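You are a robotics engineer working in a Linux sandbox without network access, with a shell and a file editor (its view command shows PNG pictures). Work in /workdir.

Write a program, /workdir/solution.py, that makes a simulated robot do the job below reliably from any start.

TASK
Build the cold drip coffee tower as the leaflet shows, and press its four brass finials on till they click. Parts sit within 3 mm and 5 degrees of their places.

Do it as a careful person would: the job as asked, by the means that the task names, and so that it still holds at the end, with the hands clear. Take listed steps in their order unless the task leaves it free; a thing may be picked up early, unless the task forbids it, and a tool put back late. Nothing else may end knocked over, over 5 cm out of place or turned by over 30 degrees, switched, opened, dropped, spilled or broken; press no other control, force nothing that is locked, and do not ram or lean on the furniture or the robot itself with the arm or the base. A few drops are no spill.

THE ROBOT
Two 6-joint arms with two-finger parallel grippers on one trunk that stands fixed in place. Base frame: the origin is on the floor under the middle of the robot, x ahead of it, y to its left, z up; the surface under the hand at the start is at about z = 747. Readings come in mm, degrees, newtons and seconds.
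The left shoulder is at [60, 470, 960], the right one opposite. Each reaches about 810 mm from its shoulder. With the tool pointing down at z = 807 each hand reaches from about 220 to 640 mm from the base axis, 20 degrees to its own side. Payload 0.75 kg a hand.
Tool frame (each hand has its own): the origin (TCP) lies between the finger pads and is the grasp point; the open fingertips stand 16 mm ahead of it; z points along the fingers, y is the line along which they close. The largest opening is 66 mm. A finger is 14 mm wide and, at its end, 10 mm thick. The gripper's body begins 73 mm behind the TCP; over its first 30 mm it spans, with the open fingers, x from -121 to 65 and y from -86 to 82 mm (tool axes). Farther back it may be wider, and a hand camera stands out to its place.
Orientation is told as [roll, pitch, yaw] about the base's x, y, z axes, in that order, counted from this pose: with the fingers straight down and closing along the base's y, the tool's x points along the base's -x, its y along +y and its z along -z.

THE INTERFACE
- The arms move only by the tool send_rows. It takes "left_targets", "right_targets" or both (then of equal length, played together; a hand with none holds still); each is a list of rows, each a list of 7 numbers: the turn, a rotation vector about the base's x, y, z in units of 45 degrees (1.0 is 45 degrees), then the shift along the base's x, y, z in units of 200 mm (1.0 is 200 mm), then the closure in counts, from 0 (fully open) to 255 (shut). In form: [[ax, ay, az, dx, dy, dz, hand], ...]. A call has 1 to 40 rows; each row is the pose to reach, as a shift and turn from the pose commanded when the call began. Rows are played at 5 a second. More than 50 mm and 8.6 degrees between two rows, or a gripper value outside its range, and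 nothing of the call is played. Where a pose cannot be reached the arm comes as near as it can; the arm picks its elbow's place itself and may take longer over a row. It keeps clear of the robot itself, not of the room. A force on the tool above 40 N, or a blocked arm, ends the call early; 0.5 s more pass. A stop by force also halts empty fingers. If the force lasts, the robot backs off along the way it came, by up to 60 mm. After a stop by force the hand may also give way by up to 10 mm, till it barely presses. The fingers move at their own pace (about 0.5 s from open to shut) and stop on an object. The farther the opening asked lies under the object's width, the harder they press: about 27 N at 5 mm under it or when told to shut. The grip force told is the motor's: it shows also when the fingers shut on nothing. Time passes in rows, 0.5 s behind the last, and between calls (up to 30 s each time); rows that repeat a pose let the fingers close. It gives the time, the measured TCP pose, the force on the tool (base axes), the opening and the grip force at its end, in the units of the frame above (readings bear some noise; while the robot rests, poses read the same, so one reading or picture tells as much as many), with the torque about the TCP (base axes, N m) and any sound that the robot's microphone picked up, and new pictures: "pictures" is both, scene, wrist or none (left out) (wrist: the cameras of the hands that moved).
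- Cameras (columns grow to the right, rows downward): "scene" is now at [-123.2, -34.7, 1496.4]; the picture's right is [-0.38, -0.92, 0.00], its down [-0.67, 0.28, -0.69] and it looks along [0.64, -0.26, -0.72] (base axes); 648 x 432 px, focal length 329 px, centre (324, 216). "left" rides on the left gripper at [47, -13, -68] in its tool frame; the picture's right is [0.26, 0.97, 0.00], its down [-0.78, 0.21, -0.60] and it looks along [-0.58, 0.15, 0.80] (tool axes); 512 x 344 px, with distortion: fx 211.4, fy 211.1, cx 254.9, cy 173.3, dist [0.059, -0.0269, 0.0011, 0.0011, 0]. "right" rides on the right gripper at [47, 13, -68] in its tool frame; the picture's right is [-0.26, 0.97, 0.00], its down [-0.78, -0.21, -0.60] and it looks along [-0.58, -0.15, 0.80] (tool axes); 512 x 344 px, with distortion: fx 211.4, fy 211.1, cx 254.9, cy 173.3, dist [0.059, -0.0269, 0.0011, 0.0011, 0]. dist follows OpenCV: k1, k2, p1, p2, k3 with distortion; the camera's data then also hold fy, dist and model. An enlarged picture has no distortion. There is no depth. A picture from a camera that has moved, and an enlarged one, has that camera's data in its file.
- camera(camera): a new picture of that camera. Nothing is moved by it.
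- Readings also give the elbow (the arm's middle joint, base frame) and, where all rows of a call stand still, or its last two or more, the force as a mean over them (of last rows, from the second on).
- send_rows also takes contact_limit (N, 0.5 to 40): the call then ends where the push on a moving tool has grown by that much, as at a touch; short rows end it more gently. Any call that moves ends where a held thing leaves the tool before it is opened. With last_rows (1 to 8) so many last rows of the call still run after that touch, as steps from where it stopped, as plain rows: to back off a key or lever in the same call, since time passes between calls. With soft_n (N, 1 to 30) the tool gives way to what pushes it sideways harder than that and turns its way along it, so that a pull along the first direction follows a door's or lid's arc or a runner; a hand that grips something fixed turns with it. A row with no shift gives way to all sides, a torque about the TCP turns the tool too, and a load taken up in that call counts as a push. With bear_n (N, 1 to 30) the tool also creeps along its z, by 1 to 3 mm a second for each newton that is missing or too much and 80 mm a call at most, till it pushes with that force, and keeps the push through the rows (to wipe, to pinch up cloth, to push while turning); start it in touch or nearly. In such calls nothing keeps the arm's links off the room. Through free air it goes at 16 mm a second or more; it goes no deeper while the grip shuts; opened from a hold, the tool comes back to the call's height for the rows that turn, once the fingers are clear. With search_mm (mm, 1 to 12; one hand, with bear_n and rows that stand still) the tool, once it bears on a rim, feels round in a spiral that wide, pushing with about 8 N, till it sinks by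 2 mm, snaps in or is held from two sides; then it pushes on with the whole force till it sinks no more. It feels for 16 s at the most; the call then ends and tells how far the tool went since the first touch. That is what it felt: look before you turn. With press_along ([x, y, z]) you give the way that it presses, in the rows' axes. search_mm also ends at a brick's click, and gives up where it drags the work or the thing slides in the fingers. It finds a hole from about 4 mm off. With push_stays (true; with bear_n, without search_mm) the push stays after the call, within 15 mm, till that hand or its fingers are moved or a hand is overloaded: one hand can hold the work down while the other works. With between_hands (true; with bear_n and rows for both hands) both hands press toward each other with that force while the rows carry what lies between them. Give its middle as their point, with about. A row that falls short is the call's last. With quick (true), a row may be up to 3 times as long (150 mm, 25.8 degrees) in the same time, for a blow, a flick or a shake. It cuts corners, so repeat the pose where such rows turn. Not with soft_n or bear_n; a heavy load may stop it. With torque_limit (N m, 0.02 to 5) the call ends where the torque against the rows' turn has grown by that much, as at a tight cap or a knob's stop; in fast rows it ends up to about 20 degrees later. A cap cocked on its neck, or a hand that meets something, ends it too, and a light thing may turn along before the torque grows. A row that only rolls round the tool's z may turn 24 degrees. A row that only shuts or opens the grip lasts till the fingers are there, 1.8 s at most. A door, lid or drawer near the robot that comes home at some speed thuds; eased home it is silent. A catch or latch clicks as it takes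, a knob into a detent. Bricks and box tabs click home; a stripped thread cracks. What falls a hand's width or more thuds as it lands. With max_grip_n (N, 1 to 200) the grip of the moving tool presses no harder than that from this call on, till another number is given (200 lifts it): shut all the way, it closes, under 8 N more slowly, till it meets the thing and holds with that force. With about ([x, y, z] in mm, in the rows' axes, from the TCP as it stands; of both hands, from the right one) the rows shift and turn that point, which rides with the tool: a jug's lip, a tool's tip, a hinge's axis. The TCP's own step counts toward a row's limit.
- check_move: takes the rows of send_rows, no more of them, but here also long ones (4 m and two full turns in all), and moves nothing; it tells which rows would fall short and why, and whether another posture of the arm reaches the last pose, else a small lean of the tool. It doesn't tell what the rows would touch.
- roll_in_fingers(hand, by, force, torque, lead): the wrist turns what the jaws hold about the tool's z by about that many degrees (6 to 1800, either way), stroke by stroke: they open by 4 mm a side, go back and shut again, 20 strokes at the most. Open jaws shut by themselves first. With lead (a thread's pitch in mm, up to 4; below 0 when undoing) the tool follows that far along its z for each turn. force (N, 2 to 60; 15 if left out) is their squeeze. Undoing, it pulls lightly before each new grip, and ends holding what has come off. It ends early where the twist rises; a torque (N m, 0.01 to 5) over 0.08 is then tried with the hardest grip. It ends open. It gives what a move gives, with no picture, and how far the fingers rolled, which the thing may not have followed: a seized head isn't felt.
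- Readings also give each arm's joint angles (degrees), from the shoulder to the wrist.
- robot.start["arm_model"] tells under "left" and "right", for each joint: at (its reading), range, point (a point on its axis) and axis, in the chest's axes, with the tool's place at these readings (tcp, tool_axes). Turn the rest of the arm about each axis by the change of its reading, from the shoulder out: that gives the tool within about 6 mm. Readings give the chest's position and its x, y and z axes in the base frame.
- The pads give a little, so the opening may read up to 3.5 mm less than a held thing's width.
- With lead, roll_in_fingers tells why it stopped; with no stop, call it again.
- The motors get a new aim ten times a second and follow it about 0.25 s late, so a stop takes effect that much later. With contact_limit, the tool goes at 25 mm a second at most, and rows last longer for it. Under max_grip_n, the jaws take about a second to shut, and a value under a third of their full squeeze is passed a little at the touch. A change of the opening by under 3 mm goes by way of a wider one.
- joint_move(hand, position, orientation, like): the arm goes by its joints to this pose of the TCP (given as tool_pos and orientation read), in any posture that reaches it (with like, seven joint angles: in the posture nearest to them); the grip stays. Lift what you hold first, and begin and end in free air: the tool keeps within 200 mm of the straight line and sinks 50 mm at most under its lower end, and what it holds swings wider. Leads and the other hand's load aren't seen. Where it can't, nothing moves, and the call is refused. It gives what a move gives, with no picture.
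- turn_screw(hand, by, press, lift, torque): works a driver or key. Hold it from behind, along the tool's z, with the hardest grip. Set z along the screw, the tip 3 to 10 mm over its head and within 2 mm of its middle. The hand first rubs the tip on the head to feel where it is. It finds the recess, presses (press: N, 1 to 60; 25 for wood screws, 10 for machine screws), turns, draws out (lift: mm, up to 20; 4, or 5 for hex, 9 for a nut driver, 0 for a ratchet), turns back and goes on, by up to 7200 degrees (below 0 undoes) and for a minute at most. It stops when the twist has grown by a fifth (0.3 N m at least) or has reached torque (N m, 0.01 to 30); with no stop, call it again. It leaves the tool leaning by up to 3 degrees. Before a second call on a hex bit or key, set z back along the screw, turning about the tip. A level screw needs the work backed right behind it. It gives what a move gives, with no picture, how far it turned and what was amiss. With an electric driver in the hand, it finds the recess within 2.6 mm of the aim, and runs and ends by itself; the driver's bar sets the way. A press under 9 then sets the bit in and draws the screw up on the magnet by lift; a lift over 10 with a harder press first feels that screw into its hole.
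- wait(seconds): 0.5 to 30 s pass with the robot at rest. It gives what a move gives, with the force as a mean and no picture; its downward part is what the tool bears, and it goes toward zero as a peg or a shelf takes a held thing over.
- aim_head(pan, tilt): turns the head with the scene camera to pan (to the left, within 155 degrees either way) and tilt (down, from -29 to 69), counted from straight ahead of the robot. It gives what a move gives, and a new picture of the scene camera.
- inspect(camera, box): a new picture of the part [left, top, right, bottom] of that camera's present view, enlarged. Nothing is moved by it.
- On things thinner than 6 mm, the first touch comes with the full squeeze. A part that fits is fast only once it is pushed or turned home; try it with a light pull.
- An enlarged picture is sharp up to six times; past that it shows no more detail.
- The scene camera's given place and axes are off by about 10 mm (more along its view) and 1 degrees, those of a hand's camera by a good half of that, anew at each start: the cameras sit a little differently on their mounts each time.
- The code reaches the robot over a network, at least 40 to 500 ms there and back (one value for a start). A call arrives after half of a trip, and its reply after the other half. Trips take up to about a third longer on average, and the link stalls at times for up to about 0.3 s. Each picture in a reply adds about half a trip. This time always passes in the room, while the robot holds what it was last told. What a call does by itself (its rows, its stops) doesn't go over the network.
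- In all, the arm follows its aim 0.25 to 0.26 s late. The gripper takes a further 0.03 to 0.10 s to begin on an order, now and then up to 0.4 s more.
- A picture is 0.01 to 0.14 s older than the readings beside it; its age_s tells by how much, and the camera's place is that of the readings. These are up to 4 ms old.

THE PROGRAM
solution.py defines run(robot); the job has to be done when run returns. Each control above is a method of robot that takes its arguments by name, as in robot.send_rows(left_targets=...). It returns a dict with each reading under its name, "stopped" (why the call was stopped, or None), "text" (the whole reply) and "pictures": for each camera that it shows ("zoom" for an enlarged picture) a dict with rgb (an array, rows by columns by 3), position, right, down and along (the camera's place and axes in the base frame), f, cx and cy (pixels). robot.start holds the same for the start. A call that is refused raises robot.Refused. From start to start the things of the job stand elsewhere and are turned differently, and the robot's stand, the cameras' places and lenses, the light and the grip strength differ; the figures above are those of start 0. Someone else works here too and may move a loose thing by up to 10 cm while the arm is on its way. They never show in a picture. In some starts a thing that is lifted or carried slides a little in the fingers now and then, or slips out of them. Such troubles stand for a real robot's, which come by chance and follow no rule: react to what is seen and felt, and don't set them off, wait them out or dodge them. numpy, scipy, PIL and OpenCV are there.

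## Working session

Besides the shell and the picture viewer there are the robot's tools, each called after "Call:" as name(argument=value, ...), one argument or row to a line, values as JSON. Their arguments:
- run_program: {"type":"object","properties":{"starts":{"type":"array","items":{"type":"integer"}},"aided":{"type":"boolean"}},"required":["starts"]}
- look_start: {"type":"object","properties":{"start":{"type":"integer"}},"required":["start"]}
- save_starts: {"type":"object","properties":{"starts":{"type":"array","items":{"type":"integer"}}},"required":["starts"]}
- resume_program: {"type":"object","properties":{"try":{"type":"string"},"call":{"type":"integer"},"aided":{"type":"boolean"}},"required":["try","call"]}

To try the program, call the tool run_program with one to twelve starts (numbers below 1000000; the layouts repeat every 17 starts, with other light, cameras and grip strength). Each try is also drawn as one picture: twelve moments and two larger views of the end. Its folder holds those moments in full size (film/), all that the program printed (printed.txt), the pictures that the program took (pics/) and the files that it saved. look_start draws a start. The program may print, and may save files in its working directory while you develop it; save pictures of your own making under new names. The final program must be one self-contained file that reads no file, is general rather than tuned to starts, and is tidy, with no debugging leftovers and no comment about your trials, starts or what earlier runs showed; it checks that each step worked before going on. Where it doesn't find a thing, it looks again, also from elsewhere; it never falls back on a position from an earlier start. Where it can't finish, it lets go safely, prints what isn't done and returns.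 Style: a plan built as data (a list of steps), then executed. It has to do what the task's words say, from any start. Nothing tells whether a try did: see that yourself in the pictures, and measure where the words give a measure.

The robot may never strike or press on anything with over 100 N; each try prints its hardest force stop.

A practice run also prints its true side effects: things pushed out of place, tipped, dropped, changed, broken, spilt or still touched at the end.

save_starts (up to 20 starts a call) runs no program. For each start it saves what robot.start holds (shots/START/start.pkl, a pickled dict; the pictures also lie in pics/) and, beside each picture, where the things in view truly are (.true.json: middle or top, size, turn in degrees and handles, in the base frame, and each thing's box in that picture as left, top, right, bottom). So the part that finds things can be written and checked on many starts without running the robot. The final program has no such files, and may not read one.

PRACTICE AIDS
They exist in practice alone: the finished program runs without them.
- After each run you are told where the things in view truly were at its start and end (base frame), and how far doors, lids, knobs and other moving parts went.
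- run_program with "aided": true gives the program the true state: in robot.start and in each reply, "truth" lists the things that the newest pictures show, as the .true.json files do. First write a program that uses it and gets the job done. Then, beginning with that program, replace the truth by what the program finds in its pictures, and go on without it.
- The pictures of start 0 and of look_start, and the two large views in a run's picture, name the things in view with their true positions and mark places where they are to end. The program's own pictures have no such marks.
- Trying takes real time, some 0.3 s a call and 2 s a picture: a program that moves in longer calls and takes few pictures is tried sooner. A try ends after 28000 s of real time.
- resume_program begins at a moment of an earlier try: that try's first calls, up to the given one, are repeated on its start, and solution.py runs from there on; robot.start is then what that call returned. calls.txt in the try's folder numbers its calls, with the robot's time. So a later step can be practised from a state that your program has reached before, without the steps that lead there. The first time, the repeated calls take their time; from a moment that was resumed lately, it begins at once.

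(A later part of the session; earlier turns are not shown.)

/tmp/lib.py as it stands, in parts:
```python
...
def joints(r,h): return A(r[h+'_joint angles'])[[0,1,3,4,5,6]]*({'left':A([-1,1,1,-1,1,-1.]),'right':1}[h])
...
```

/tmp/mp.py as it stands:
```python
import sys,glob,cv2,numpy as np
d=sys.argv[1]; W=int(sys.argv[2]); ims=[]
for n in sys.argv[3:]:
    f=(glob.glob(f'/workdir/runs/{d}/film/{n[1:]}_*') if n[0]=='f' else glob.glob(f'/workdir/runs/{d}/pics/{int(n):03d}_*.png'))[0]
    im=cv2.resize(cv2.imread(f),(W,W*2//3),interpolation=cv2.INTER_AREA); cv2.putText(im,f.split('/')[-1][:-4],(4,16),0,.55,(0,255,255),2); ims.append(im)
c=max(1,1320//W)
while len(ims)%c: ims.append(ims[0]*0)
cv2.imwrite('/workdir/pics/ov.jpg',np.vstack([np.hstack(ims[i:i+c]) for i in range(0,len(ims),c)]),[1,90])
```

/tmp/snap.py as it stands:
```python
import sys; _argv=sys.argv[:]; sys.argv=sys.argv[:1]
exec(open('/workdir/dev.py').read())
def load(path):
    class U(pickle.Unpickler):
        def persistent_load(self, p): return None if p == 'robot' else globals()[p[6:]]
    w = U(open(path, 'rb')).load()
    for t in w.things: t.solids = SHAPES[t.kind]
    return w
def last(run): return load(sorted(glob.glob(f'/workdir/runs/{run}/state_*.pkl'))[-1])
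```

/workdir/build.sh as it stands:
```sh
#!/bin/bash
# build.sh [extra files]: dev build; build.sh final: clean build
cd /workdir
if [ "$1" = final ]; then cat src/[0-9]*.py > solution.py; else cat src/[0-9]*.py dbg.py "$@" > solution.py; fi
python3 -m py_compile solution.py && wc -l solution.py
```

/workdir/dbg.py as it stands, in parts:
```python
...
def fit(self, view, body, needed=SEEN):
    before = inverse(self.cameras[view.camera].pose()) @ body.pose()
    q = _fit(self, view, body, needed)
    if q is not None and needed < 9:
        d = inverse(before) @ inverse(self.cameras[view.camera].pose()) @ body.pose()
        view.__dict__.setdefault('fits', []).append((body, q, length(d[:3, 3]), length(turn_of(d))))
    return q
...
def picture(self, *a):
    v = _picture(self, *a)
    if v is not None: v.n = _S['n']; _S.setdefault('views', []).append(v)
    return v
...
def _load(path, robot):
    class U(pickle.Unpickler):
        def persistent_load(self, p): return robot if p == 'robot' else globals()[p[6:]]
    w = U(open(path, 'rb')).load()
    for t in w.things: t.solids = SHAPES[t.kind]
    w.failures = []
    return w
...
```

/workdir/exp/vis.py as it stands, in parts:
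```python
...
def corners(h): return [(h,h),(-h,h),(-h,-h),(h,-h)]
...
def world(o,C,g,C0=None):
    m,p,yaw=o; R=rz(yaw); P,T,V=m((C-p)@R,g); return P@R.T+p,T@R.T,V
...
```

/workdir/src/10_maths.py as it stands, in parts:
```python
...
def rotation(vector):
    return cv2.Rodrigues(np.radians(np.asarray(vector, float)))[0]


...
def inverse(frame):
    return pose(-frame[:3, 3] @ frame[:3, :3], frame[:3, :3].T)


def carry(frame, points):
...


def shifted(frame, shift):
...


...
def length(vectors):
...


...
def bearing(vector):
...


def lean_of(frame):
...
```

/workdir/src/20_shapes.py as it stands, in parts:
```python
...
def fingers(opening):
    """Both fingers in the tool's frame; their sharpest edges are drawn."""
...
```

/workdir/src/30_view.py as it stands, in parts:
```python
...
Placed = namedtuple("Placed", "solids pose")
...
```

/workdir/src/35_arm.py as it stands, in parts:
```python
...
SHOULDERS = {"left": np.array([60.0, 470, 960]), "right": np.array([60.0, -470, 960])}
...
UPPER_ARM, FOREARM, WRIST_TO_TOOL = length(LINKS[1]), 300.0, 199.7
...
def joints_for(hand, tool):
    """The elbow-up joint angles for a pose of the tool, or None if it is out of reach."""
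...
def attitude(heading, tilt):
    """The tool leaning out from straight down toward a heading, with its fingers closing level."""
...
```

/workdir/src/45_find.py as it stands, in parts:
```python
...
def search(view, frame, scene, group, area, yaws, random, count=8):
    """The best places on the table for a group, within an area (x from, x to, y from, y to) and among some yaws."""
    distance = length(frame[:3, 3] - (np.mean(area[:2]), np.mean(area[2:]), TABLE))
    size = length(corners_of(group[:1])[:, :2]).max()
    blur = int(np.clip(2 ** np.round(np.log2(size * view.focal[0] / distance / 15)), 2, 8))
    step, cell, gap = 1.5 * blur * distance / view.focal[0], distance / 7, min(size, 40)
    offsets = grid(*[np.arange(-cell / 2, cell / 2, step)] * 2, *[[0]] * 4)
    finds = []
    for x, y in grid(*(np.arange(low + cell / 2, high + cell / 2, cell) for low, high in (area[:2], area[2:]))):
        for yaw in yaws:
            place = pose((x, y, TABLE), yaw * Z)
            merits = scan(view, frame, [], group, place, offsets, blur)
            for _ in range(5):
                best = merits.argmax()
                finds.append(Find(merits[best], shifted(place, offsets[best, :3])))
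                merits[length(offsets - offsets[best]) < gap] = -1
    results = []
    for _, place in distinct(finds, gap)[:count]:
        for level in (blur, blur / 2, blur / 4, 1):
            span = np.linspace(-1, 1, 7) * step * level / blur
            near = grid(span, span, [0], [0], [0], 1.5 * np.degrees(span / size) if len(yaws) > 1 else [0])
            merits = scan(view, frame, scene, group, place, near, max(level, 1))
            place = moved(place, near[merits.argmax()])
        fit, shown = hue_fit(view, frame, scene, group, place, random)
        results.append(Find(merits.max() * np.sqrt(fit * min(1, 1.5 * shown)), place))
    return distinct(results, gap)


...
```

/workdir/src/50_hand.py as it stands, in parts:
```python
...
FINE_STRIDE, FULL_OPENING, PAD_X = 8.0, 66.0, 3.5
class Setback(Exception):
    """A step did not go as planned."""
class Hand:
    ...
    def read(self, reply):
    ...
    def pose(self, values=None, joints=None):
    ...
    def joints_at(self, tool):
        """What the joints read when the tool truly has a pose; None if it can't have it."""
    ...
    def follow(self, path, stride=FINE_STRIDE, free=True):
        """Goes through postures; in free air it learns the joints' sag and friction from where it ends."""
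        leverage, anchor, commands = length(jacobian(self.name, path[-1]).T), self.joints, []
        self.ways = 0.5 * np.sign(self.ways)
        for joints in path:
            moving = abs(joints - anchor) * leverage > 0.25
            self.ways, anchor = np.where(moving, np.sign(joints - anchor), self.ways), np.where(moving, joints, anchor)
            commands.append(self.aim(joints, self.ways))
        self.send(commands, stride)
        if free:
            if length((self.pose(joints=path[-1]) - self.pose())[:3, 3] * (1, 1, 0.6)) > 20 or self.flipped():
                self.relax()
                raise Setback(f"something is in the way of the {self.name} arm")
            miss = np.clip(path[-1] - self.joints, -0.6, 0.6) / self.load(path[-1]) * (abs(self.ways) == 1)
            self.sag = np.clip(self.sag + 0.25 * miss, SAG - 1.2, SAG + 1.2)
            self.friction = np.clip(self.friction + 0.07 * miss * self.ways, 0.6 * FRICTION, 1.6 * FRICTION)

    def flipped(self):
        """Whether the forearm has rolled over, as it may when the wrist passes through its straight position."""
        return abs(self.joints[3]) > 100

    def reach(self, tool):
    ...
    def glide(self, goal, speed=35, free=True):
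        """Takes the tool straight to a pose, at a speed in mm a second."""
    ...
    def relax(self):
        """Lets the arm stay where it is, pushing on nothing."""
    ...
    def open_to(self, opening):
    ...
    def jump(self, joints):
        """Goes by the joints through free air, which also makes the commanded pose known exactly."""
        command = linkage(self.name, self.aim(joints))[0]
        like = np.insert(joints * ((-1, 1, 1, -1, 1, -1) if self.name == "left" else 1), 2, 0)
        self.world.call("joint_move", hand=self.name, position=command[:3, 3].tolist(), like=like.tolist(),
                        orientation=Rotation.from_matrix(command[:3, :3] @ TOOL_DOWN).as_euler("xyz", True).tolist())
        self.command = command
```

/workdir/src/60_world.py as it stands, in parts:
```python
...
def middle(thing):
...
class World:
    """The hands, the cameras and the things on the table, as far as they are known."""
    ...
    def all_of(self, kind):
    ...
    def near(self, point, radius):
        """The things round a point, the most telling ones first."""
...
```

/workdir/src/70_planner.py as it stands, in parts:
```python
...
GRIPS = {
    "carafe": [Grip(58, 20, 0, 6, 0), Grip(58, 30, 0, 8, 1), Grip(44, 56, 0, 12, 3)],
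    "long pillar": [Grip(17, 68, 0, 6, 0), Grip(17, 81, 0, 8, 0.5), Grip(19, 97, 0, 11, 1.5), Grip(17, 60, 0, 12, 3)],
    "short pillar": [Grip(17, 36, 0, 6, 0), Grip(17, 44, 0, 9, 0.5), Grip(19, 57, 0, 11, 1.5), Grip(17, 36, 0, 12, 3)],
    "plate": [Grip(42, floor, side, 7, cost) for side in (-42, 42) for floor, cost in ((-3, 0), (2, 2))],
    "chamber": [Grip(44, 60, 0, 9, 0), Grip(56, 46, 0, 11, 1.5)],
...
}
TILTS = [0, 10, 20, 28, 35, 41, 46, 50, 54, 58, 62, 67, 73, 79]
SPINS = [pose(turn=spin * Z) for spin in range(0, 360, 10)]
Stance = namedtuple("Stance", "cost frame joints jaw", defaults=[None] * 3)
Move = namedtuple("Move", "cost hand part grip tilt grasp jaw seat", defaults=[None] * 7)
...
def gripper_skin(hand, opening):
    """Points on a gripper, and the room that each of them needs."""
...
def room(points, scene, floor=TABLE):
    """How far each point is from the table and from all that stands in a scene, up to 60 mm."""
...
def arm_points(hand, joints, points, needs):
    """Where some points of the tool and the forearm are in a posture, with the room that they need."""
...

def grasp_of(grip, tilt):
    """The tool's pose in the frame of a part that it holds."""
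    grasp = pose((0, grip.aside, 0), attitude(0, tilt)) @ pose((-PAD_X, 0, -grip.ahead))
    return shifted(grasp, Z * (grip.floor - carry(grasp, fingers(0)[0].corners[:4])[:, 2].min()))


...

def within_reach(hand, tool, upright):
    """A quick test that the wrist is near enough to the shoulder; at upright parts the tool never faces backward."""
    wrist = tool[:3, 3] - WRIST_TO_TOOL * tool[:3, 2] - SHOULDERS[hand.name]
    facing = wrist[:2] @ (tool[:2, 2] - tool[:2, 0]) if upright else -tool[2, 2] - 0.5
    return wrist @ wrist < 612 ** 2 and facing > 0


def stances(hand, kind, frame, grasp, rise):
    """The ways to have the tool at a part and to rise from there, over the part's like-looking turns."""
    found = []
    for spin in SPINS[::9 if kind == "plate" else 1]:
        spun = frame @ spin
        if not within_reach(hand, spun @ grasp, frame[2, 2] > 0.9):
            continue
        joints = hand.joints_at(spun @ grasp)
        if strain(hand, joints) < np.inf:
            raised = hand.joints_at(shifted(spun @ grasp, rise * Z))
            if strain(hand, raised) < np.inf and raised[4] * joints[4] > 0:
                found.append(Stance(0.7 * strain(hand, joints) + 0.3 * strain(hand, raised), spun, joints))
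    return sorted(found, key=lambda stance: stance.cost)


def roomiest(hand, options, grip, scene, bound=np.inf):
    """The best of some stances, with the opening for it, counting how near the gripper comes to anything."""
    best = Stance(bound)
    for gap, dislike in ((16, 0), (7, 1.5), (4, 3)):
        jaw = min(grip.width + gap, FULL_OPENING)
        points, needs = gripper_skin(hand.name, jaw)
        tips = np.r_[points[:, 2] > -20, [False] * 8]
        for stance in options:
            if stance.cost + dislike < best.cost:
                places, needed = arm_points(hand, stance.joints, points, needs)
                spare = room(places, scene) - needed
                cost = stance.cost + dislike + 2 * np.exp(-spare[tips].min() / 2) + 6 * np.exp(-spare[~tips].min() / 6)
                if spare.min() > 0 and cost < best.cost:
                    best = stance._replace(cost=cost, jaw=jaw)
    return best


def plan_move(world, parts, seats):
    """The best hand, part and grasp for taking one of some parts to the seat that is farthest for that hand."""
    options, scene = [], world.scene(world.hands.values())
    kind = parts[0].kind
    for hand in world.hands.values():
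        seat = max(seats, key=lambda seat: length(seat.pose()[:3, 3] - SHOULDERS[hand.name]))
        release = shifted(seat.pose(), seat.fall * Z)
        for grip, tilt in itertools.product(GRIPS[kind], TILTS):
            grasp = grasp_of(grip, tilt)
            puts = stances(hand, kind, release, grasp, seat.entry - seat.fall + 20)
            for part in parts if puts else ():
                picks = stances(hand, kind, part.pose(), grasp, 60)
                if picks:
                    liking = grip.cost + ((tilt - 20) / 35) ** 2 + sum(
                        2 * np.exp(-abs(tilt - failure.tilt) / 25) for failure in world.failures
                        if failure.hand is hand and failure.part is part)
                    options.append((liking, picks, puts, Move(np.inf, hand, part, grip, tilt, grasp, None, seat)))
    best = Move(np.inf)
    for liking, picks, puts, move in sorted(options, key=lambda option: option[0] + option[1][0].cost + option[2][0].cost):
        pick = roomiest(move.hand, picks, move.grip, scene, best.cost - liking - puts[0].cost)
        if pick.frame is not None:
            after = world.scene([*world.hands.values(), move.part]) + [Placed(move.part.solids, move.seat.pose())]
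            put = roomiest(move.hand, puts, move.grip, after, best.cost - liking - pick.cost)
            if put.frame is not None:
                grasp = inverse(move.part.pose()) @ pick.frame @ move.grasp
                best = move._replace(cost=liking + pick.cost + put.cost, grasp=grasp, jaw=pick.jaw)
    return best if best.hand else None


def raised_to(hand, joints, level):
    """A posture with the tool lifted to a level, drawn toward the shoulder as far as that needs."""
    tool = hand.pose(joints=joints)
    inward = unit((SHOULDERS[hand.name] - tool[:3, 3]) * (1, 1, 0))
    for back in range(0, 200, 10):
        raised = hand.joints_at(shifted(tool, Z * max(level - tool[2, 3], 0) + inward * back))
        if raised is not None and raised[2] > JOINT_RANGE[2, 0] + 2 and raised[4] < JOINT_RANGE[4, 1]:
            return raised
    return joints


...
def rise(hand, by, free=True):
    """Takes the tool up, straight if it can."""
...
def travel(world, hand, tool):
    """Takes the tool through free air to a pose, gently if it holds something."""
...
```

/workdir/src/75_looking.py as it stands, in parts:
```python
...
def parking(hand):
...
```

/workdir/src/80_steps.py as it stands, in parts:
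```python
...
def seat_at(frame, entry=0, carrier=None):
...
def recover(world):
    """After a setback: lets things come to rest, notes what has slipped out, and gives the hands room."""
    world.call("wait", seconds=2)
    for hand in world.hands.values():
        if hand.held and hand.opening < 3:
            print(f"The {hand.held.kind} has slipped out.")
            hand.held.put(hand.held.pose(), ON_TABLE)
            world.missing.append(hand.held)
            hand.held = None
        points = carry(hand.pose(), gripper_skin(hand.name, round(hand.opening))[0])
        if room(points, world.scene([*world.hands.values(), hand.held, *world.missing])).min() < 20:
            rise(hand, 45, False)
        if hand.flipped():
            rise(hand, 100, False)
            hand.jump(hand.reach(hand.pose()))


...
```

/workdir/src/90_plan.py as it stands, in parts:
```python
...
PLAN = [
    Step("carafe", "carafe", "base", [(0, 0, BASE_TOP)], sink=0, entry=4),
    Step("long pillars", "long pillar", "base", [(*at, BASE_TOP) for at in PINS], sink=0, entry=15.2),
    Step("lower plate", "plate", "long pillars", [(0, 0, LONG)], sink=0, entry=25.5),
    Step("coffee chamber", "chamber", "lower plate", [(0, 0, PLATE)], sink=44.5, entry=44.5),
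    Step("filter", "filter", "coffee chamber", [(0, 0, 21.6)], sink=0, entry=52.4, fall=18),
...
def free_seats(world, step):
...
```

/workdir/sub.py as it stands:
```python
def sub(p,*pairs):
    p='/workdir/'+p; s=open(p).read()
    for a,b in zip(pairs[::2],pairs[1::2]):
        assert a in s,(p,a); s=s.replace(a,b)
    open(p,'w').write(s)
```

```bash
cd /workdir; cp -r src src_026; cat > /tmp/p.py <<'E'
exec(open('/workdir/sub.py').read())
sub('src/45_find.py', "/ 15)), 2, 8))", "/ 15)), 2, 4))")
# ---- hand: cross the straight wrist by the joints; resync
sub('src/50_hand.py',
'''        """Goes through postures; in free air it learns the joints' sag and friction from where it ends."""
''','''        """Goes through postures; in free air it learns the joints' sag and friction from where it ends."""
        path = self.cross_over(path, stride, free)
''',
'''                self.relax()
                raise Setback(f"something is in the way''','''                self.jump(self.joints)
                raise Setback(f"something is in the way''',
'''    def flipped(self):''','''    def cross_over(self, path, stride, free):
        """Rows can't be trusted through the wrist's straight position, so the joints lead there. Gives the rest."""
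        pitches = np.array(path)[:, 4] * np.sign(self.joints[4])
        if pitches.min() > 0:
            return path
        crossing, bent = (pitches <= 0).argmax(), np.flatnonzero(abs(pitches) > 6)
        before, after = max(bent[bent < crossing], default=-1), min(bent[bent >= crossing], default=len(path) - 1)
        if before >= 0:
            self.follow(path[:before + 1], stride, free)
        self.jump(path[after])
        return self.cross_over(path[after + 1:], stride, free) if path[after + 1:] else path[-1:]

    def flipped(self):''')
sub('src/80_steps.py',
'''            rise(hand, 100, False)
            hand.jump(hand.reach(hand.pose()))
''','''            rise(hand, 100, False)
        hand.jump(hand.reach(hand.pose()) if hand.flipped() else hand.joints)
''')
E
python3 /tmp/p.py; cat > /tmp/x1.py <<'E'

def run(robot):
    w = World(robot); _S['w'] = w
    for hand in w.hands.values():
        hand.glide(shifted(hand.pose(), Z * max(10, 1010 - hand.pose()[2, 3])), 150, False)
        hand.jump(joints_for(hand.name, parking(hand)))
    for h in w.hands.values():
        s = 1 if h.name == 'left' else -1
        def show(tag, t0, q=None):
            print(h.name[0], tag, 'dt', round(_S['t'] - t0, 1), 'p', h.pose()[:3, 3], 'q', h.joints, '' if q is None else h.joints - q)
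        for k, (p, tilt) in enumerate((((420, s * 400, 930), 60), ((420, s * 400, 1100), 20), ((400, s * 100, 930), 75), ((500, s * 100, 1000), 30))):
            tool = pose(p, attitude(bearing(np.array(p) - SHOULDERS[h.name]) + 2, tilt)); t0 = _S['t']
            try: travel(w, h, tool)
            except Setback as e: print(e)
            show('travel', t0, h.reach(tool))
            q = h.joints.copy(); t0 = _S['t']; h.jump(h.joints); show('  null', t0, q)
        travel(w, h, parking(h))
E
./build.sh /tmp/x1.py
```

```text
1942 solution.py
```

Call:
run_program(
  starts=[0],
)

```text
start 0: the program crashed; ended at 0 s after 0 calls; force stops 0; side effects: none; picture: runs/027_start0/film.png
truly, at the start (base frame, mm): tower base middle [418.0, -111.0, 765.0], turned 102.0 degrees; long pillar middle [614.0, -304.0, 823.0], turned -90.0 degrees; short pillar middle [562.0, -305.0, 799.0], turned -90.0 degrees; long pillar middle [614.0, -354.0, 823.0], turned -90.0 degrees; short pillar middle [562.0, -355.0, 799.0], turned -90.0 degrees; long pillar middle [614.0, -404.0, 823.0], turned -90.0 degrees; short pillar middle [562.0, -405.0, 799.0], turned -90.0 degrees; long pillar middle [615.0, -454.0, 823.0], turned -90.0 degrees; short pillar middle [563.0, -455.0, 799.0], turned -90.0 degrees; square wooden plate middle [385.0, 72.0, 766.0], turned -88.0 degrees; square wooden plate middle [545.0, 78.0, 766.0], turned -88.0 degrees; small glass carafe middle [298.0, -554.0, 779.0], turned 147.0 degrees; coffee chamber middle [592.0, -178.0, 784.0], turned -43.0 degrees; white filter middle [325.0, -326.0, 770.0], turned 116.0 degrees; blue water jar middle [454.0, -379.0, 819.0], turned -95.0 degrees; wooden jar lid middle [471.0, -534.0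, 760.0], turned 165.0 degrees
truly, at the end (base frame, mm): tower base middle [418.0, -111.0, 765.0], turned 102.0 degrees; long pillar middle [614.0, -304.0, 823.0], turned -90.0 degrees; short pillar middle [562.0, -305.0, 799.0], turned -90.0 degrees; long pillar middle [614.0, -354.0, 823.0], turned -90.0 degrees; short pillar middle [562.0, -355.0, 799.0], turned -90.0 degrees; long pillar middle [614.0, -404.0, 823.0], turned -90.0 degrees; short pillar middle [562.0, -405.0, 799.0], turned -90.0 degrees; long pillar middle [615.0, -454.0, 823.0], turned -90.0 degrees; short pillar middle [563.0, -455.0, 799.0], turned -90.0 degrees; square wooden plate middle [385.0, 72.0, 766.0], turned -88.0 degrees; square wooden plate middle [545.0, 78.0, 766.0], turned -88.0 degrees; small glass carafe middle [298.0, -554.0, 779.0], turned 147.0 degrees; coffee chamber middle [592.0, -178.0, 784.0], turned -43.0 degrees; white filter middle [325.0, -326.0, 770.0], turned 116.0 degrees; blue water jar middle [454.0, -379.0, 819.0], turned -95.0 degrees; wooden jar lid middle [471.0, -534.0, 760.0], turned 165.0 degrees
Traceback (most recent call last):
  File "solution.py", line 1930, in run
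    hand.glide(shifted(hand.pose(), Z * max(10, 1010 - hand.pose()[2, 3])), 150, False)
    ~~~~~~~~~~^^^^^^^^^^^^^^^^^^^^^^^^^^^^^^^^^^^^^^^^^^^^^^^^^^^^^^^^^^^^^^^^^^^^^^^^^
  File "solution.py", line 823, in glide
    path = [self.reach(moved(start, step * (row + 1) / count)) for row in range(count)]
            ~~~~~~~~~~^^^^^^^^^^^^^^^^^^^^^^^^^^^^^^^^^^^^^^^^
  File "solution.py", line 815, in reach
    raise Setback(f"the {self.name} arm can't reach that far")
<run_path>.Setback: the left arm can't reach that far
```

```bash
cd /workdir; cat > /tmp/p.py <<'E'
exec(open('/workdir/sub.py').read())
sub('src/90_plan.py', "hand.glide(shifted(hand.pose(), Z * max(10, 1010 - hand.pose()[2, 3])), 150, False)", "rise(hand, 1010 - hand.pose()[2, 3], False)")
E
python3 /tmp/p.py; sed -i 's/hand.glide(shifted(hand.pose(), Z \* max(10, 1010 - hand.pose()\[2, 3\])), 150, False)/rise(hand, 1010 - hand.pose()[2, 3], False)/' /tmp/x1.py; ./build.sh /tmp/x1.py; python3 - <<'E'
exec(open('/tmp/snap.py').read())
for s in range(17):
    r=pickle.load(open(f'/workdir/shots/{s}/start.pkl','rb')); print(s,r['left_tool_pos'],r['right_tool_pos'],r['left_orientation'],r['right_orientation'])
E
```

```text
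1942 solution.py
0 [353.8, -3.2, 961.8] [399.7, -381.2, 1026.6] [0.9, 0.5, -0.1] [-0.1, 0.5, 0.1]
1 [391.2, 147.6, 964.4] [299.9, -746.0, 1080.0] [0.5, 0.5, -0.1] [1.7, 1.4, 0.0]
2 [351.1, 45.5, 993.2] [394.7, -314.8, 1047.7] [0.7, 0.5, 0.0] [-0.2, 0.6, -0.2]
3 [339.3, 102.0, 1047.5] [369.5, -195.3, 1008.1] [0.6, 0.4, 0.0] [-0.4, 0.5, 0.1]
4 [339.2, 102.8, 1040.7] [348.6, -230.9, 992.2] [0.5, 0.4, 0.0] [-0.4, 0.4, 0.1]
5 [343.6, 85.5, 1041.7] [314.3, -163.5, 1075.6] [0.7, 0.7, 0.0] [-0.6, 0.4, 0.1]
6 [283.0, 64.7, 1049.0] [375.7, -244.2, 1035.5] [0.7, 0.4, -0.1] [-0.3, 0.6, 0.0]
7 [347.6, 65.2, 962.9] [409.0, -337.3, 1009.8] [0.5, 0.5, -0.2] [-0.1, 0.5, 0.1]
8 [273.1, 96.8, 1076.3] [308.1, -736.4, 1054.4] [0.6, 0.4, 0.0] [1.6, 1.5, -0.1]
9 [282.7, 66.4, 1052.9] [352.8, -225.7, 1056.2] [0.7, 0.3, 0.0] [-0.4, 0.4, 0.1]
10 [350.1, 49.0, 962.9] [353.1, -223.4, 1022.6] [0.7, 0.5, 0.0] [-0.3, 0.5, 0.1]
11 [348.9, 62.9, 1026.7] [431.2, -342.0, 1001.8] [0.7, 0.5, 0.0] [-0.3, 0.5, 0.0]
12 [344.7, 80.6, 1018.6] [366.2, -202.2, 1035.4] [0.5, 0.5, 0.0] [-0.4, 0.5, 0.3]
13 [282.6, 64.5, 1046.7] [269.0, -765.4, 1046.2] [0.7, 0.4, 0.0] [0.5, 0.3, 0.0]
14 [282.0, 68.0, 1050.3] [399.0, -294.2, 1045.3] [0.6, 0.4, -0.1] [-0.3, 0.5, 0.1]
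15 [353.9, 15.4, 997.3] [401.2, -321.4, 1031.2] [0.7, 0.4, -0.1] [-0.1, 0.6, 0.1]
16 [346.2, 73.7, 963.4] [391.9, -270.9, 1056.8] [0.6, 0.4, -0.1] [-0.3, 0.6, 0.1]
```

Call:
run_program(
  starts=[0],
)

```text
start 0: the program ran to its end; ended at 75 s after 38 calls; force stops 0; side effects: none; picture: runs/028_start0/film.png
truly, at the start (base frame, mm): tower base middle [418.0, -111.0, 765.0], turned 102.0 degrees; long pillar middle [614.0, -304.0, 823.0], turned -90.0 degrees; short pillar middle [562.0, -305.0, 799.0], turned -90.0 degrees; long pillar middle [614.0, -354.0, 823.0], turned -90.0 degrees; short pillar middle [562.0, -355.0, 799.0], turned -90.0 degrees; long pillar middle [614.0, -404.0, 823.0], turned -90.0 degrees; short pillar middle [562.0, -405.0, 799.0], turned -90.0 degrees; long pillar middle [615.0, -454.0, 823.0], turned -90.0 degrees; short pillar middle [563.0, -455.0, 799.0], turned -90.0 degrees; square wooden plate middle [385.0, 72.0, 766.0], turned -88.0 degrees; square wooden plate middle [545.0, 78.0, 766.0], turned -88.0 degrees; small glass carafe middle [298.0, -554.0, 779.0], turned 147.0 degrees; coffee chamber middle [592.0, -178.0, 784.0], turned -43.0 degrees; white filter middle [325.0, -326.0, 770.0], turned 116.0 degrees; blue water jar middle [454.0, -379.0, 819.0], turned -95.0 degrees; wooden jar lid middle [471.0, -534.0, 760.0], turned 165.0 degrees
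truly, at the end (base frame, mm): tower base middle [418.0, -111.0, 765.0], turned 102.0 degrees; long pillar middle [614.0, -304.0, 823.0], turned -90.0 degrees; short pillar middle [562.0, -305.0, 799.0], turned -90.0 degrees; long pillar middle [614.0, -354.0, 823.0], turned -90.0 degrees; short pillar middle [562.0, -355.0, 799.0], turned -90.0 degrees; long pillar middle [614.0, -404.0, 823.0], turned -90.0 degrees; short pillar middle [562.0, -405.0, 799.0], turned -90.0 degrees; long pillar middle [615.0, -454.0, 823.0], turned -90.0 degrees; short pillar middle [563.0, -455.0, 799.0], turned -90.0 degrees; square wooden plate middle [385.0, 72.0, 766.0], turned -88.0 degrees; square wooden plate middle [545.0, 78.0, 766.0], turned -88.0 degrees; small glass carafe middle [298.0, -554.0, 779.0], turned 147.0 degrees; coffee chamber middle [592.0, -178.0, 784.0], turned -43.0 degrees; white filter middle [325.0, -326.0, 770.0], turned 116.0 degrees; blue water jar middle [454.0, -379.0, 819.0], turned -95.0 degrees; wooden jar lid middle [471.0, -534.0, 760.0], turned 165.0 degrees
l travel dt 6.5 p [420.6 400.  931.8] q [-12.8  -9.9 151.2  -9.3 -21.5   6.6] [-0.  -0.3 -0.2 -0.5  0.5  0.3]
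l   null dt 0.8 p [420.5 400.5 931.5] q [-12.9  -9.9 151.2 -10.2 -21.5   7.5] [-0.1  0.   0.  -0.9 -0.1  1. ]
l travel dt 5.9 p [ 420.9  400.4 1099.4] q [-11.4 -11.3  97.3   0.9  73.9  -2.3] [ 0.1  0.1  0.1  0.  -0.3  0.3]
l   null dt 0.8 p [ 421.2  400.9 1099.7] q [-11.4 -11.3  97.2   1.1  73.9  -2.4] [-0.  -0.  -0.   0.2 -0.  -0.1]
l travel dt 6.5 p [401.  100.3 929.1] q [-48.6  16.8 129.5  -5.1 -41.4   2.9] [ 0.   0.2 -0.1 -0.3 -0.2  0.1]
l   null dt 0.9 p [400.9 100.3 928.9] q [-48.7  16.8 129.5  -5.1 -41.3   2.9] [-0.  -0.   0.  -0.   0.1  0. ]
l travel dt 5.9 p [499.4  99.7 997.2] q [-40.6  24.3  73.2   1.7  52.7  -3.3] [-0.1  0.1  0.4  0.2 -0.4 -0.3]
l   null dt 0.8 p [499.  100.2 997.1] q [-40.6  24.3  73.1   1.7  53.   -3.3] [ 0.   0.  -0.1 -0.   0.4  0. ]
r travel dt 6.4 p [ 420.7 -400.4  930.7] q [  9.2  -9.7 151.3  -8.8 -21.7   6.1] [-0.1 -0.1 -0.2  0.   0.3 -0.1]
r   null dt 0.9 p [ 420.7 -400.7  930.7] q [  9.2  -9.7 151.3  -8.5 -21.7   5.8] [ 0.  -0.   0.   0.3 -0.  -0.3]
r travel dt 5.8 p [ 421.7 -399.7 1099.8] q [ 10.7 -11.1  97.    0.6  74.   -2.1] [ 0.2  0.3 -0.2 -0.3 -0.1  0.4]
r   null dt 0.9 p [ 422.8 -399.6 1100.2] q [ 10.7 -11.1  97.    0.6  73.6  -2.2] [-0.  -0.   0.1  0.  -0.4 -0. ]
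r travel dt 6.5 p [400.2 -98.8 930.7] q [ 46.1  16.6 129.3  -5.4 -41.1   3.1] [-0.1  0.  -0.2 -0.6  0.1  0.4]
r   null dt 0.8 p [400.2 -98.8 931. ] q [ 46.1  16.5 129.3  -5.5 -41.1   3.2] [-0.  -0.   0.  -0.1 -0.   0.1]
r travel dt 6.0 p [500.  -98.6 997.2] q [39.7 24.5 72.7  1.7 52.9 -3.3] [ 0.1  0.3  0.   0.1 -0.2 -0.3]
r   null dt 0.8 p [500.3 -99.  997.5] q [39.7 24.5 72.7  1.4 52.9 -3.2] [ 0.  -0.  -0.1 -0.2  0.1  0.1]
```

```bash
cd /workdir
cat > /tmp/p.py <<'E'
exec(open('/workdir/sub.py').read())
sub('src/50_hand.py', '''        self.command = command
''','''        self.command, self.ways = command, np.zeros(6)
''')
# ---- planner
sub('src/70_planner.py',
'''TILTS = [0, 10, 20, 28, 35, 41, 46, 50, 54, 58, 62, 67, 73, 79]
''','''TILTS = [0, 10, 20, 28, 35, 41, 46, 50, 54, 58, 62, 67, 73, 79]
TILTS_WHEN_LYING = [30, 38, 46, 54, 62, 70, 79, 90, 101, 112, 122, 132, 142]
''',
'''def grasp_of(grip, tilt):
    """The tool's pose in the frame of a part that it holds."""
    grasp = pose((0, grip.aside, 0), attitude(0, tilt)) @ pose((-PAD_X, 0, -grip.ahead))
    return shifted(grasp, Z * (grip.floor - carry(grasp, fingers(0)[0].corners[:4])[:, 2].min()))
''','''def upright(frame):
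    return frame[2, 2] > 0.9


def grasps(hand, part, failures):
    """The tool's poses in the frame of a part that it holds, each as a move that costs what speaks against it."""
    tilts, rolls, handiest = (TILTS, [0], 20) if upright(part.pose()) else (TILTS_WHEN_LYING, [0, 180], 65)
    for grip, tilt, roll in itertools.product(GRIPS[part.kind], tilts, rolls):
        grasp = pose((0, grip.aside, 0), attitude(0, tilt) @ rotation(roll * Z)) @ pose((-PAD_X, 0, -grip.ahead))
        grasp = shifted(grasp, Z * (grip.floor - carry(grasp, fingers(0)[0].corners[:4])[:, 2].min()))
        grudge = sum(2 * np.exp(-abs(tilt - failure.tilt) / 25) for failure in failures
                     if failure.hand is hand and failure.part is part)
        yield Move(grip.cost + ((tilt - handiest) / 35) ** 2 + grudge, hand, part, grip, tilt, grasp)
''',
'''def within_reach(hand, tool, upright):
    """A quick test that the wrist is near enough to the shoulder; at upright parts the tool never faces backward."""
    wrist = tool[:3, 3] - WRIST_TO_TOOL * tool[:3, 2] - SHOULDERS[hand.name]
    facing = wrist[:2] @ (tool[:2, 2] - tool[:2, 0]) if upright else -tool[2, 2] - 0.5
    return wrist @ wrist < 612 ** 2 and facing > 0
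''','''def within_reach(hand, frame, grasp):
    """A quick test that the wrist is near enough to the shoulder; at upright parts the tool never faces backward."""
    tool = frame @ grasp
    wrist = tool[:3, 3] - WRIST_TO_TOOL * tool[:3, 2] - SHOULDERS[hand.name]
    facing = wrist[:2] @ (tool[:2, 2] - tool[:2, 0]) if upright(frame) else -tool[2, 2] - 0.3
    return wrist @ wrist < 612 ** 2 and facing > 0
''',
"        if not within_reach(hand, spun @ grasp, frame[2, 2] > 0.9):", "        if not within_reach(hand, spun, grasp):",
'''    for gap, dislike in ((16, 0), (7, 1.5), (4, 3)):
        jaw = min(grip.width + gap, FULL_OPENING)
        points, needs = gripper_skin(hand.name, jaw)
        tips = np.r_[points[:, 2] > -20, [False] * 8]
        for stance in options:
            if stance.cost + dislike < best.cost:
                places, needed = arm_points(hand, stance.joints, points, needs)
                spare = room(places, scene) - needed
                cost = stance.cost + dislike + 2 * np.exp(-spare[tips].min() / 2) + 6 * np.exp(-spare[~tips].min() / 6)
                if spare.min() > 0 and cost < best.cost:
                    best = stance._replace(cost=cost, jaw=jaw)
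    return best
''','''    for stance in options:
        for gap, dislike in ((16, 0), (7, 1.5), (4, 3)):
            if stance.cost + dislike >= best.cost:
                break
            jaw = min(grip.width + gap, FULL_OPENING)
            points, needs = gripper_skin(hand.name, jaw)
            places, needed = arm_points(hand, stance.joints, points, needs)
            spare, depths = room(places, scene) - needed, np.r_[points[:, 2], [-np.inf] * 8]
            if spare[depths < -72].min() < 0:
                break
            crowding = 2 * np.exp(-spare[depths > -20].min() / 2) + 6 * np.exp(-spare[depths <= -20].min() / 6)
            if spare.min() > 0 and stance.cost + dislike + crowding < best.cost:
                best = stance._replace(cost=stance.cost + dislike + crowding, jaw=jaw)
    return best
''')
s=open('/workdir/src/70_planner.py').read()
a=s.index('def plan_move'); b=s.index('def raised_to')
s=s[:a]+'''def plan_move(world, parts, seats, absent=()):
    """The best hand, part and grasp for taking one of some parts to the seat that is farthest for that hand."""
    options, kind, absent = [], parts[0].kind, [*world.hands.values(), *absent]
    for hand in world.hands.values():
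        seat = max(seats, key=lambda seat: length(seat.pose()[:3, 3] - SHOULDERS[hand.name]))
        release = shifted(seat.pose(), seat.fall * Z)
        for move in (move for part in parts for move in grasps(hand, part, world.failures)):
            picks = stances(hand, kind, move.part.pose(), move.grasp, 60)
            puts = picks and stances(hand, kind, release, move.grasp, seat.entry - seat.fall + 20)
            if puts:
                options.append((move._replace(seat=seat), picks, puts))
    best, scene = Move(np.inf), world.scene(absent)
    for move, picks, puts in sorted(options, key=lambda option: option[0].cost + option[1][0].cost + option[2][0].cost):
        pick = roomiest(move.hand, picks, move.grip, scene, best.cost - move.cost - puts[0].cost)
        if pick.frame is not None:
            after = world.scene([*absent, move.part]) + [Placed(move.part.solids, move.seat.pose())]
            put = roomiest(move.hand, puts, move.grip, after, best.cost - move.cost - pick.cost)
            if put.frame is not None:
                grasp = inverse(move.part.pose()) @ pick.frame @ move.grasp
                best = move._replace(cost=move.cost + pick.cost + put.cost, grasp=grasp, jaw=pick.jaw)
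    return best if best.hand else None


'''+s[b:]
open('/workdir/src/70_planner.py','w').write(s)
E
python3 /tmp/p.py; cat > /tmp/a.py <<'E'
exec(open('/tmp/snap.py').read())
for run in ('026_start148','026_start127','026_start152'):
    fs=sorted(glob.glob(f'/workdir/runs/{run}/state_*.pkl'))
    for f in fs:
        w=load(f); w.failures=[]; c=w.all_of('chamber')[0]
        if lean_of(c.pose())>30: break
    print(f,middle(c),c.pose()[:3,2], w.built['base'][0].pose()[:3,3])
    print([(t.kind,middle(t).round()) for t in w.near(middle(c),200)])
    t=time.time(); m=plan_move(w,[c],free_seats(w,PLAN[3])); print('direct',m and (m.cost,m.hand.name,m.tilt,m.grip),time.time()-t)
    t=time.time(); m=plan_move(w,[c],[seat_at(c.pose())]); print('self',m and (m.cost,m.hand.name,m.tilt,m.grip,m.hand.joints_at(c.pose()@m.grasp)),time.time()-t)
    t=time.time(); m=plan_move(w,[c],[seat_at(c.pose())],[x for x in w.things if x is not c]); print('alone',m and (m.cost,m.hand.name,m.tilt,m.grip),time.time()-t)
E
python3 /tmp/a.py
```

```text
/workdir/runs/026_start148/state_0289.pkl [612.25  76.52 771.5 ] [ 0.91  0.4  -0.09] [425.9   13.79 746.24]
[('base', array([426.,  14., 764.])), ('plate', array([427.,  14., 878.])), ('plate', array([590., 203., 766.])), ('carafe', array([427.,  15., 801.])), ('chamber', array([612.,  77., 771.])), ('filter', array([566., -31., 772.])), ('long pillar', array([475., -33., 833.])), ('long pillar', array([474.,  64., 832.]))]
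direct None 1.3157238960266113
self (np.float64(10.2900160566336), 'left', 112, Grip(width=56, floor=46, aside=0, ahead=11, cost=1.5), array([-37.63,  66.83,  35.94,  10.49,  51.85, -65.44])) 1.7389483451843262
alone (np.float64(8.842045255147966), 'left', 122, Grip(width=56, floor=46, aside=0, ahead=11, cost=1.5)) 0.5805788040161133
/workdir/runs/026_start127/state_0359.pkl [695.08 -72.38 773.54] [ 0.9  -0.42 -0.11] [442.2   67.52 746.25]
[('rack', array([ 621., -251.,  753.])), ('chamber', array([695., -72., 774.])), ('short pillar', array([ 594., -176.,  800.])), ('short pillar', array([ 595., -226.,  800.])), ('finial', array([628.,   9., 753.]))]
direct None 0.10626792907714844
self None 0.10569572448730469
alone None 0.1067807674407959
/workdir/runs/026_start152/state_0285.pkl [ 514.07 -288.39  772.33] [ 0.47 -0.84  0.25] [535.56  -2.9  746.8 ]
[('stand', array([ 381., -228.,  776.])), ('rack', array([ 637., -215.,  752.])), ('jar', array([ 382., -253.,  819.])), ('chamber', array([ 514., -288.,  772.])), ('filter', array([ 462., -388.,  771.])), ('short pillar', array([ 617., -138.,  800.])), ('short pillar', array([ 614., -189.,  799.])), ('short pillar', array([ 611., -239.,  799.])), ('short pillar', array([ 607., -288.,  799.])), ('needle', array([ 383., -316.,  805.]))]
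direct (np.float64(2.5270965952706828), 'right', 46, Grip(width=44, floor=60, aside=0, ahead=9, cost=0)) 1.6135365962982178
self (np.float64(2.3643586719027567), 'right', 62, Grip(width=44, floor=60, aside=0, ahead=9, cost=0), array([11.35, 38.65, 87.29, 21.74, 49.97, 52.19])) 1.34846830368042
alone (np.float64(2.3643586719027567), 'right', 62, Grip(width=44, floor=60, aside=0, ahead=9, cost=0)) 0.6520090103149414
```

```bash
cd /workdir; sed -n 312,330p runs/026_start148/log.txt | cut -c1-160; cat > /tmp/x2.py <<'E'

def run(robot):
    w = _load('/workdir/runs/026_start148/state_0280.pkl', robot); _S['w'] = w; _S['n'] = 280
    for h in w.hands.values(): h.world = w
    D = [d for d in pickle.load(open('/workdir/runs/026_start148/moves.pkl', 'rb')) if d['n'] == 282][0]
    h = w.hands['left']; c = w.all_of('chamber')[0]; at = middle(c); h.open_to(60)
    for q in D['path']:
        h.follow([q], 45)
        v = w.picture('scene', at, 140)
        pts = carry(h.pose(), gripper_skin('left', 60)[0])
        print(_S['n'], h.pose()[:3, 3], 'gap', room(pts, [Placed(c.solids, c.pose())], 0).min().round(), 'q', w.fit(v, c, np.inf))
E
./build.sh /tmp/x2.py; ls runs/026_start148/state_028*; grep -n "^28[0-3]" runs/026_start148/calls.txt
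```

```text
  == held plate q0.59 part-seat [ 1.  -0.6  0.5] lean 0.5 corr [-1.   2.8  1.5  0.5  0.3 -2. ]
#275 t515 send l x5 p[383.7  10.9 886.4] F[ 2.8 -1.7  2.7] g40.2 32.2  
#276 t516 send l x3 p[383.9  10.9 886.4] F[-1.2  3.2  1.1] g58.5 0.0  
#277 t519 send l x10 p[384.7  11.4 923.1] F[ 1.3  0.2 -4.6] g58.5 0.1  
  [278] right f566: base 0.73/0.1/0.1 caraf 0.78/0.1/0.1 long 0.67/0.2/0.1 long 0.65/0.1/0.2 long 0.64/0.3/0.0 long 0.65/0.2/0.1 plate 0.46/0.1/0.1
  [279] scene f1419: base 0.63/0.1/0.0 caraf 0.88/0.1/0.1 long 0.62/0.2/0.1 long 0.43/0.1/0.0 plate 0.68/4.1/2.0
  [280] left f211: base 0.69/0.8/0.1 caraf 0.79/0.8/0.0 long 0.59/0.2/0.1 long 0.59/0.7/0.0 long 0.53/0.1/0.1 plate 0.47/3.6/1.0
  == FREE plate q0.68 part-seat [ 0.9 -0.3  0.5] lean 0.7 corr [-0.9  0.3  0.5 -0.1  0.8  0.4]
>> bring coffee chamber (cpu 179)
>> pick chamber left tilt 41 h 60 jaw 60 cost 3.8 at [559.1  57.8 747.2] (cpu 183)
#281 t526 send l x3 p[384.9  11.  926.7] F[  8.3 -13.1   1.4] g60.4 0.1  
#282 t530 send l x17 p[556.3  60.3 864.3] F[0.4 0.3 2.2] g60.4 0.0  
  [283] left f211: base 0.67/2.3/0.1 plate 0.45/0.4/0.1 caraf 0.76/0.2/0.1 chamb 0.03/0.0/0.0 filte 0.85/0.7/0.1 long 0.62/0.1/0.2 long 0.67/1.1/0.3
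  [284] left f211: chamb 0.03/0.0/0.0
!! Setback in pick the chamber is not where it was
!! Setback in bring the chamber is not where it was
#285 t534 wait  
>> find_again chamber (cpu 183)
  search left 0.08[463.  31.] 0.07[603.  83.] 0.05[511. -10.] 0.05[497.  67.] 0.05[561. -19.]
1943 solution.py
runs/026_start148/state_0280.pkl
runs/026_start148/state_0285.pkl
runs/026_start148/state_0289.pkl
280:280 519.0 s camera
281:281 525.8 s send_rows
282:282 530.0 s send_rows
283:283 530.1 s camera
```

Call:
resume_program(
  try="026_start148",
  call=280,
)

```text
start 148: the program ran to its end; ended at 542 s after 29 calls; force stops 0; side effects: none; picture: runs/029_start148/film.png
truly, at the start (base frame, mm): tower base middle [423.0, 17.0, 765.0], turned 1.0 degrees; long pillar middle [670.0, -166.0, 823.0], turned -110.0 degrees; short pillar middle [621.0, -149.0, 799.0], turned -110.0 degrees; long pillar middle [653.0, -213.0, 823.0], turned -110.0 degrees; short pillar middle [604.0, -196.0, 799.0], turned -110.0 degrees; long pillar middle [636.0, -260.0, 823.0], turned -110.0 degrees; short pillar middle [587.0, -243.0, 799.0], turned -110.0 degrees; long pillar middle [619.0, -307.0, 823.0], turned -110.0 degrees; short pillar middle [570.0, -290.0, 799.0], turned -110.0 degrees; square wooden plate middle [432.0, 245.0, 766.0], turned -104.0 degrees; square wooden plate middle [587.0, 206.0, 766.0], turned -104.0 degrees; small glass carafe middle [349.0, -298.0, 779.0], turned 59.0 degrees; coffee chamber middle [556.0, 61.0, 784.0], turned 117.0 degrees; white filter middle [563.0, -28.0, 770.0], turned 117.0 degrees; blue water jar middle [460.0, -295.0, 819.0], turned -86.0 degrees; wooden jar lid middle [410.0, -427.0, 760.0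], turned 178.0 degrees
truly, at the end (base frame, mm): tower base middle [423.0, 17.0, 765.0], turned 1.0 degrees; long pillar middle [376.0, -32.0, 833.0], turned -109.0 degrees; short pillar middle [617.0, -150.0, 799.0], turned -110.0 degrees; long pillar middle [472.0, -30.0, 833.0], turned -77.0 degrees; short pillar middle [600.0, -197.0, 799.0], turned -110.0 degrees; long pillar middle [374.0, 65.0, 833.0], turned -67.0 degrees; short pillar middle [583.0, -244.0, 799.0], turned -110.0 degrees; long pillar middle [470.0, 66.0, 833.0], turned -79.0 degrees; short pillar middle [567.0, -292.0, 799.0], turned -110.0 degrees; square wooden plate middle [423.0, 17.0, 878.0], turned -179.0 degrees; square wooden plate middle [588.0, 206.0, 766.0], turned -105.0 degrees; small glass carafe middle [423.0, 18.0, 799.0], turned 129.0 degrees; coffee chamber middle [624.0, 87.0, 773.0], turned 112.0 degrees; white filter middle [563.0, -28.0, 770.0], turned 117.0 degrees; blue water jar middle [460.0, -295.0, 819.0], turned -86.0 degrees; wooden jar lid middle [410.0, -427.0, 760.0], turned 178.0 degrees
283 [384.8  10.3 954.3] gap 60.0 q None
285 [383.8  11.4 982.3] gap 60.0 q None
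287 [412.3  13.5 975.9] gap 60.0 q None
289 [441.9  18.5 973.9] gap 60.0 q 0.09170300817548342
291 [467.3  26.2 973. ] gap 60.0 q 0.10491111525552464
293 [496.2  33.  975.3] gap 60.0 q 0.10478730158149878
295 [525.   48.9 978.5] gap 60.0 q 0.104736497418351
297 [552.2  66.3 981.1] gap 60.0 q 0.10378751816438225
299 [555.8  64.7 949.2] gap 60.0 q 0.104954732107291
301 [556.7  62.  927. ] gap 60.0 q 0.1053714649693334
303 [557.9  61.  895.7] gap 56.0 q 0.10226811858885164
305 [557.5  61.3 878.4] gap 39.0 q 0.14746746147635748
307 [557.2  62.3 868.2] gap 28.0 q 0.05146081879991209
309 [558.   61.4 867. ] gap 27.0 q 0.054950279148997694
```

```bash
cd /workdir; ls runs/029_start148/pics | grep png | tr '\n' ' '; python3 /tmp/mp.py 029_start148 440 $(ls runs/029_start148/pics | grep "zoom.png" | cut -c1-3 | head -6 | sed 's/^0*//')
```

```text
316_left.png 319_zoom.png 321_zoom.png 323_zoom.png 325_zoom.png 327_zoom.png 330_zoom.png 332_zoom.png 334_zoom.png 336_zoom.png 338_zoom.png 340_zoom.png 342_zoom.png 344_zoom.png 346_zoom.png 
```

View /workdir/pics/ov.jpg

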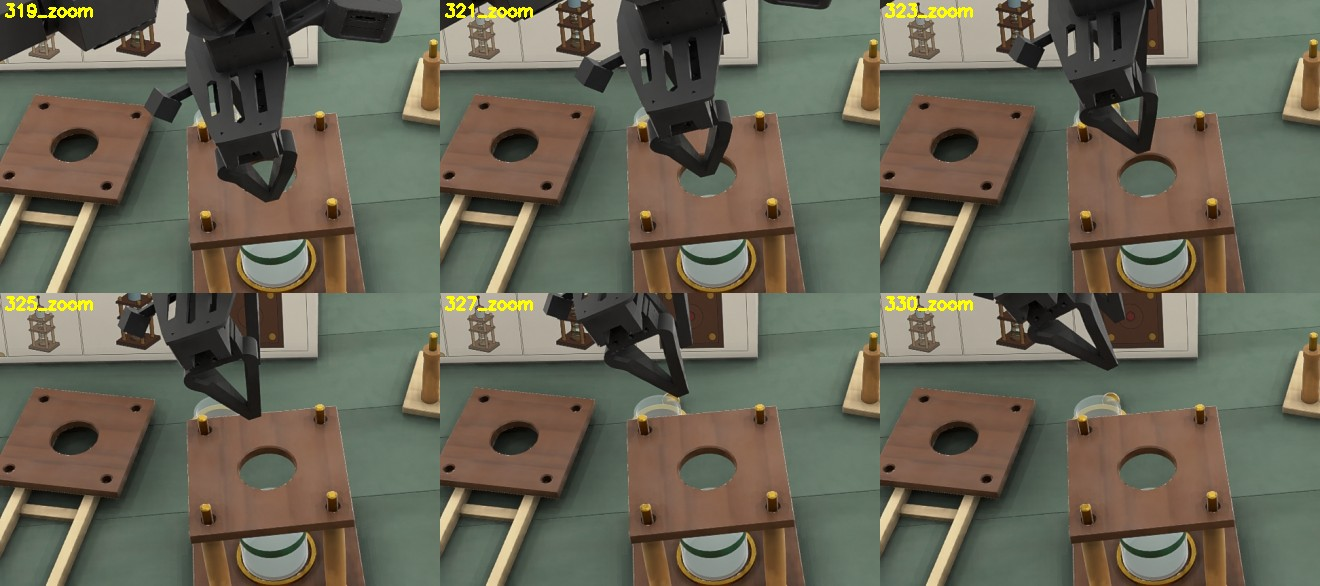

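```bash
cd /workdir; python3 /tmp/mp.py 029_start148 440 332 334 336 338 340 342 344 346
```

```text
(no output)
```

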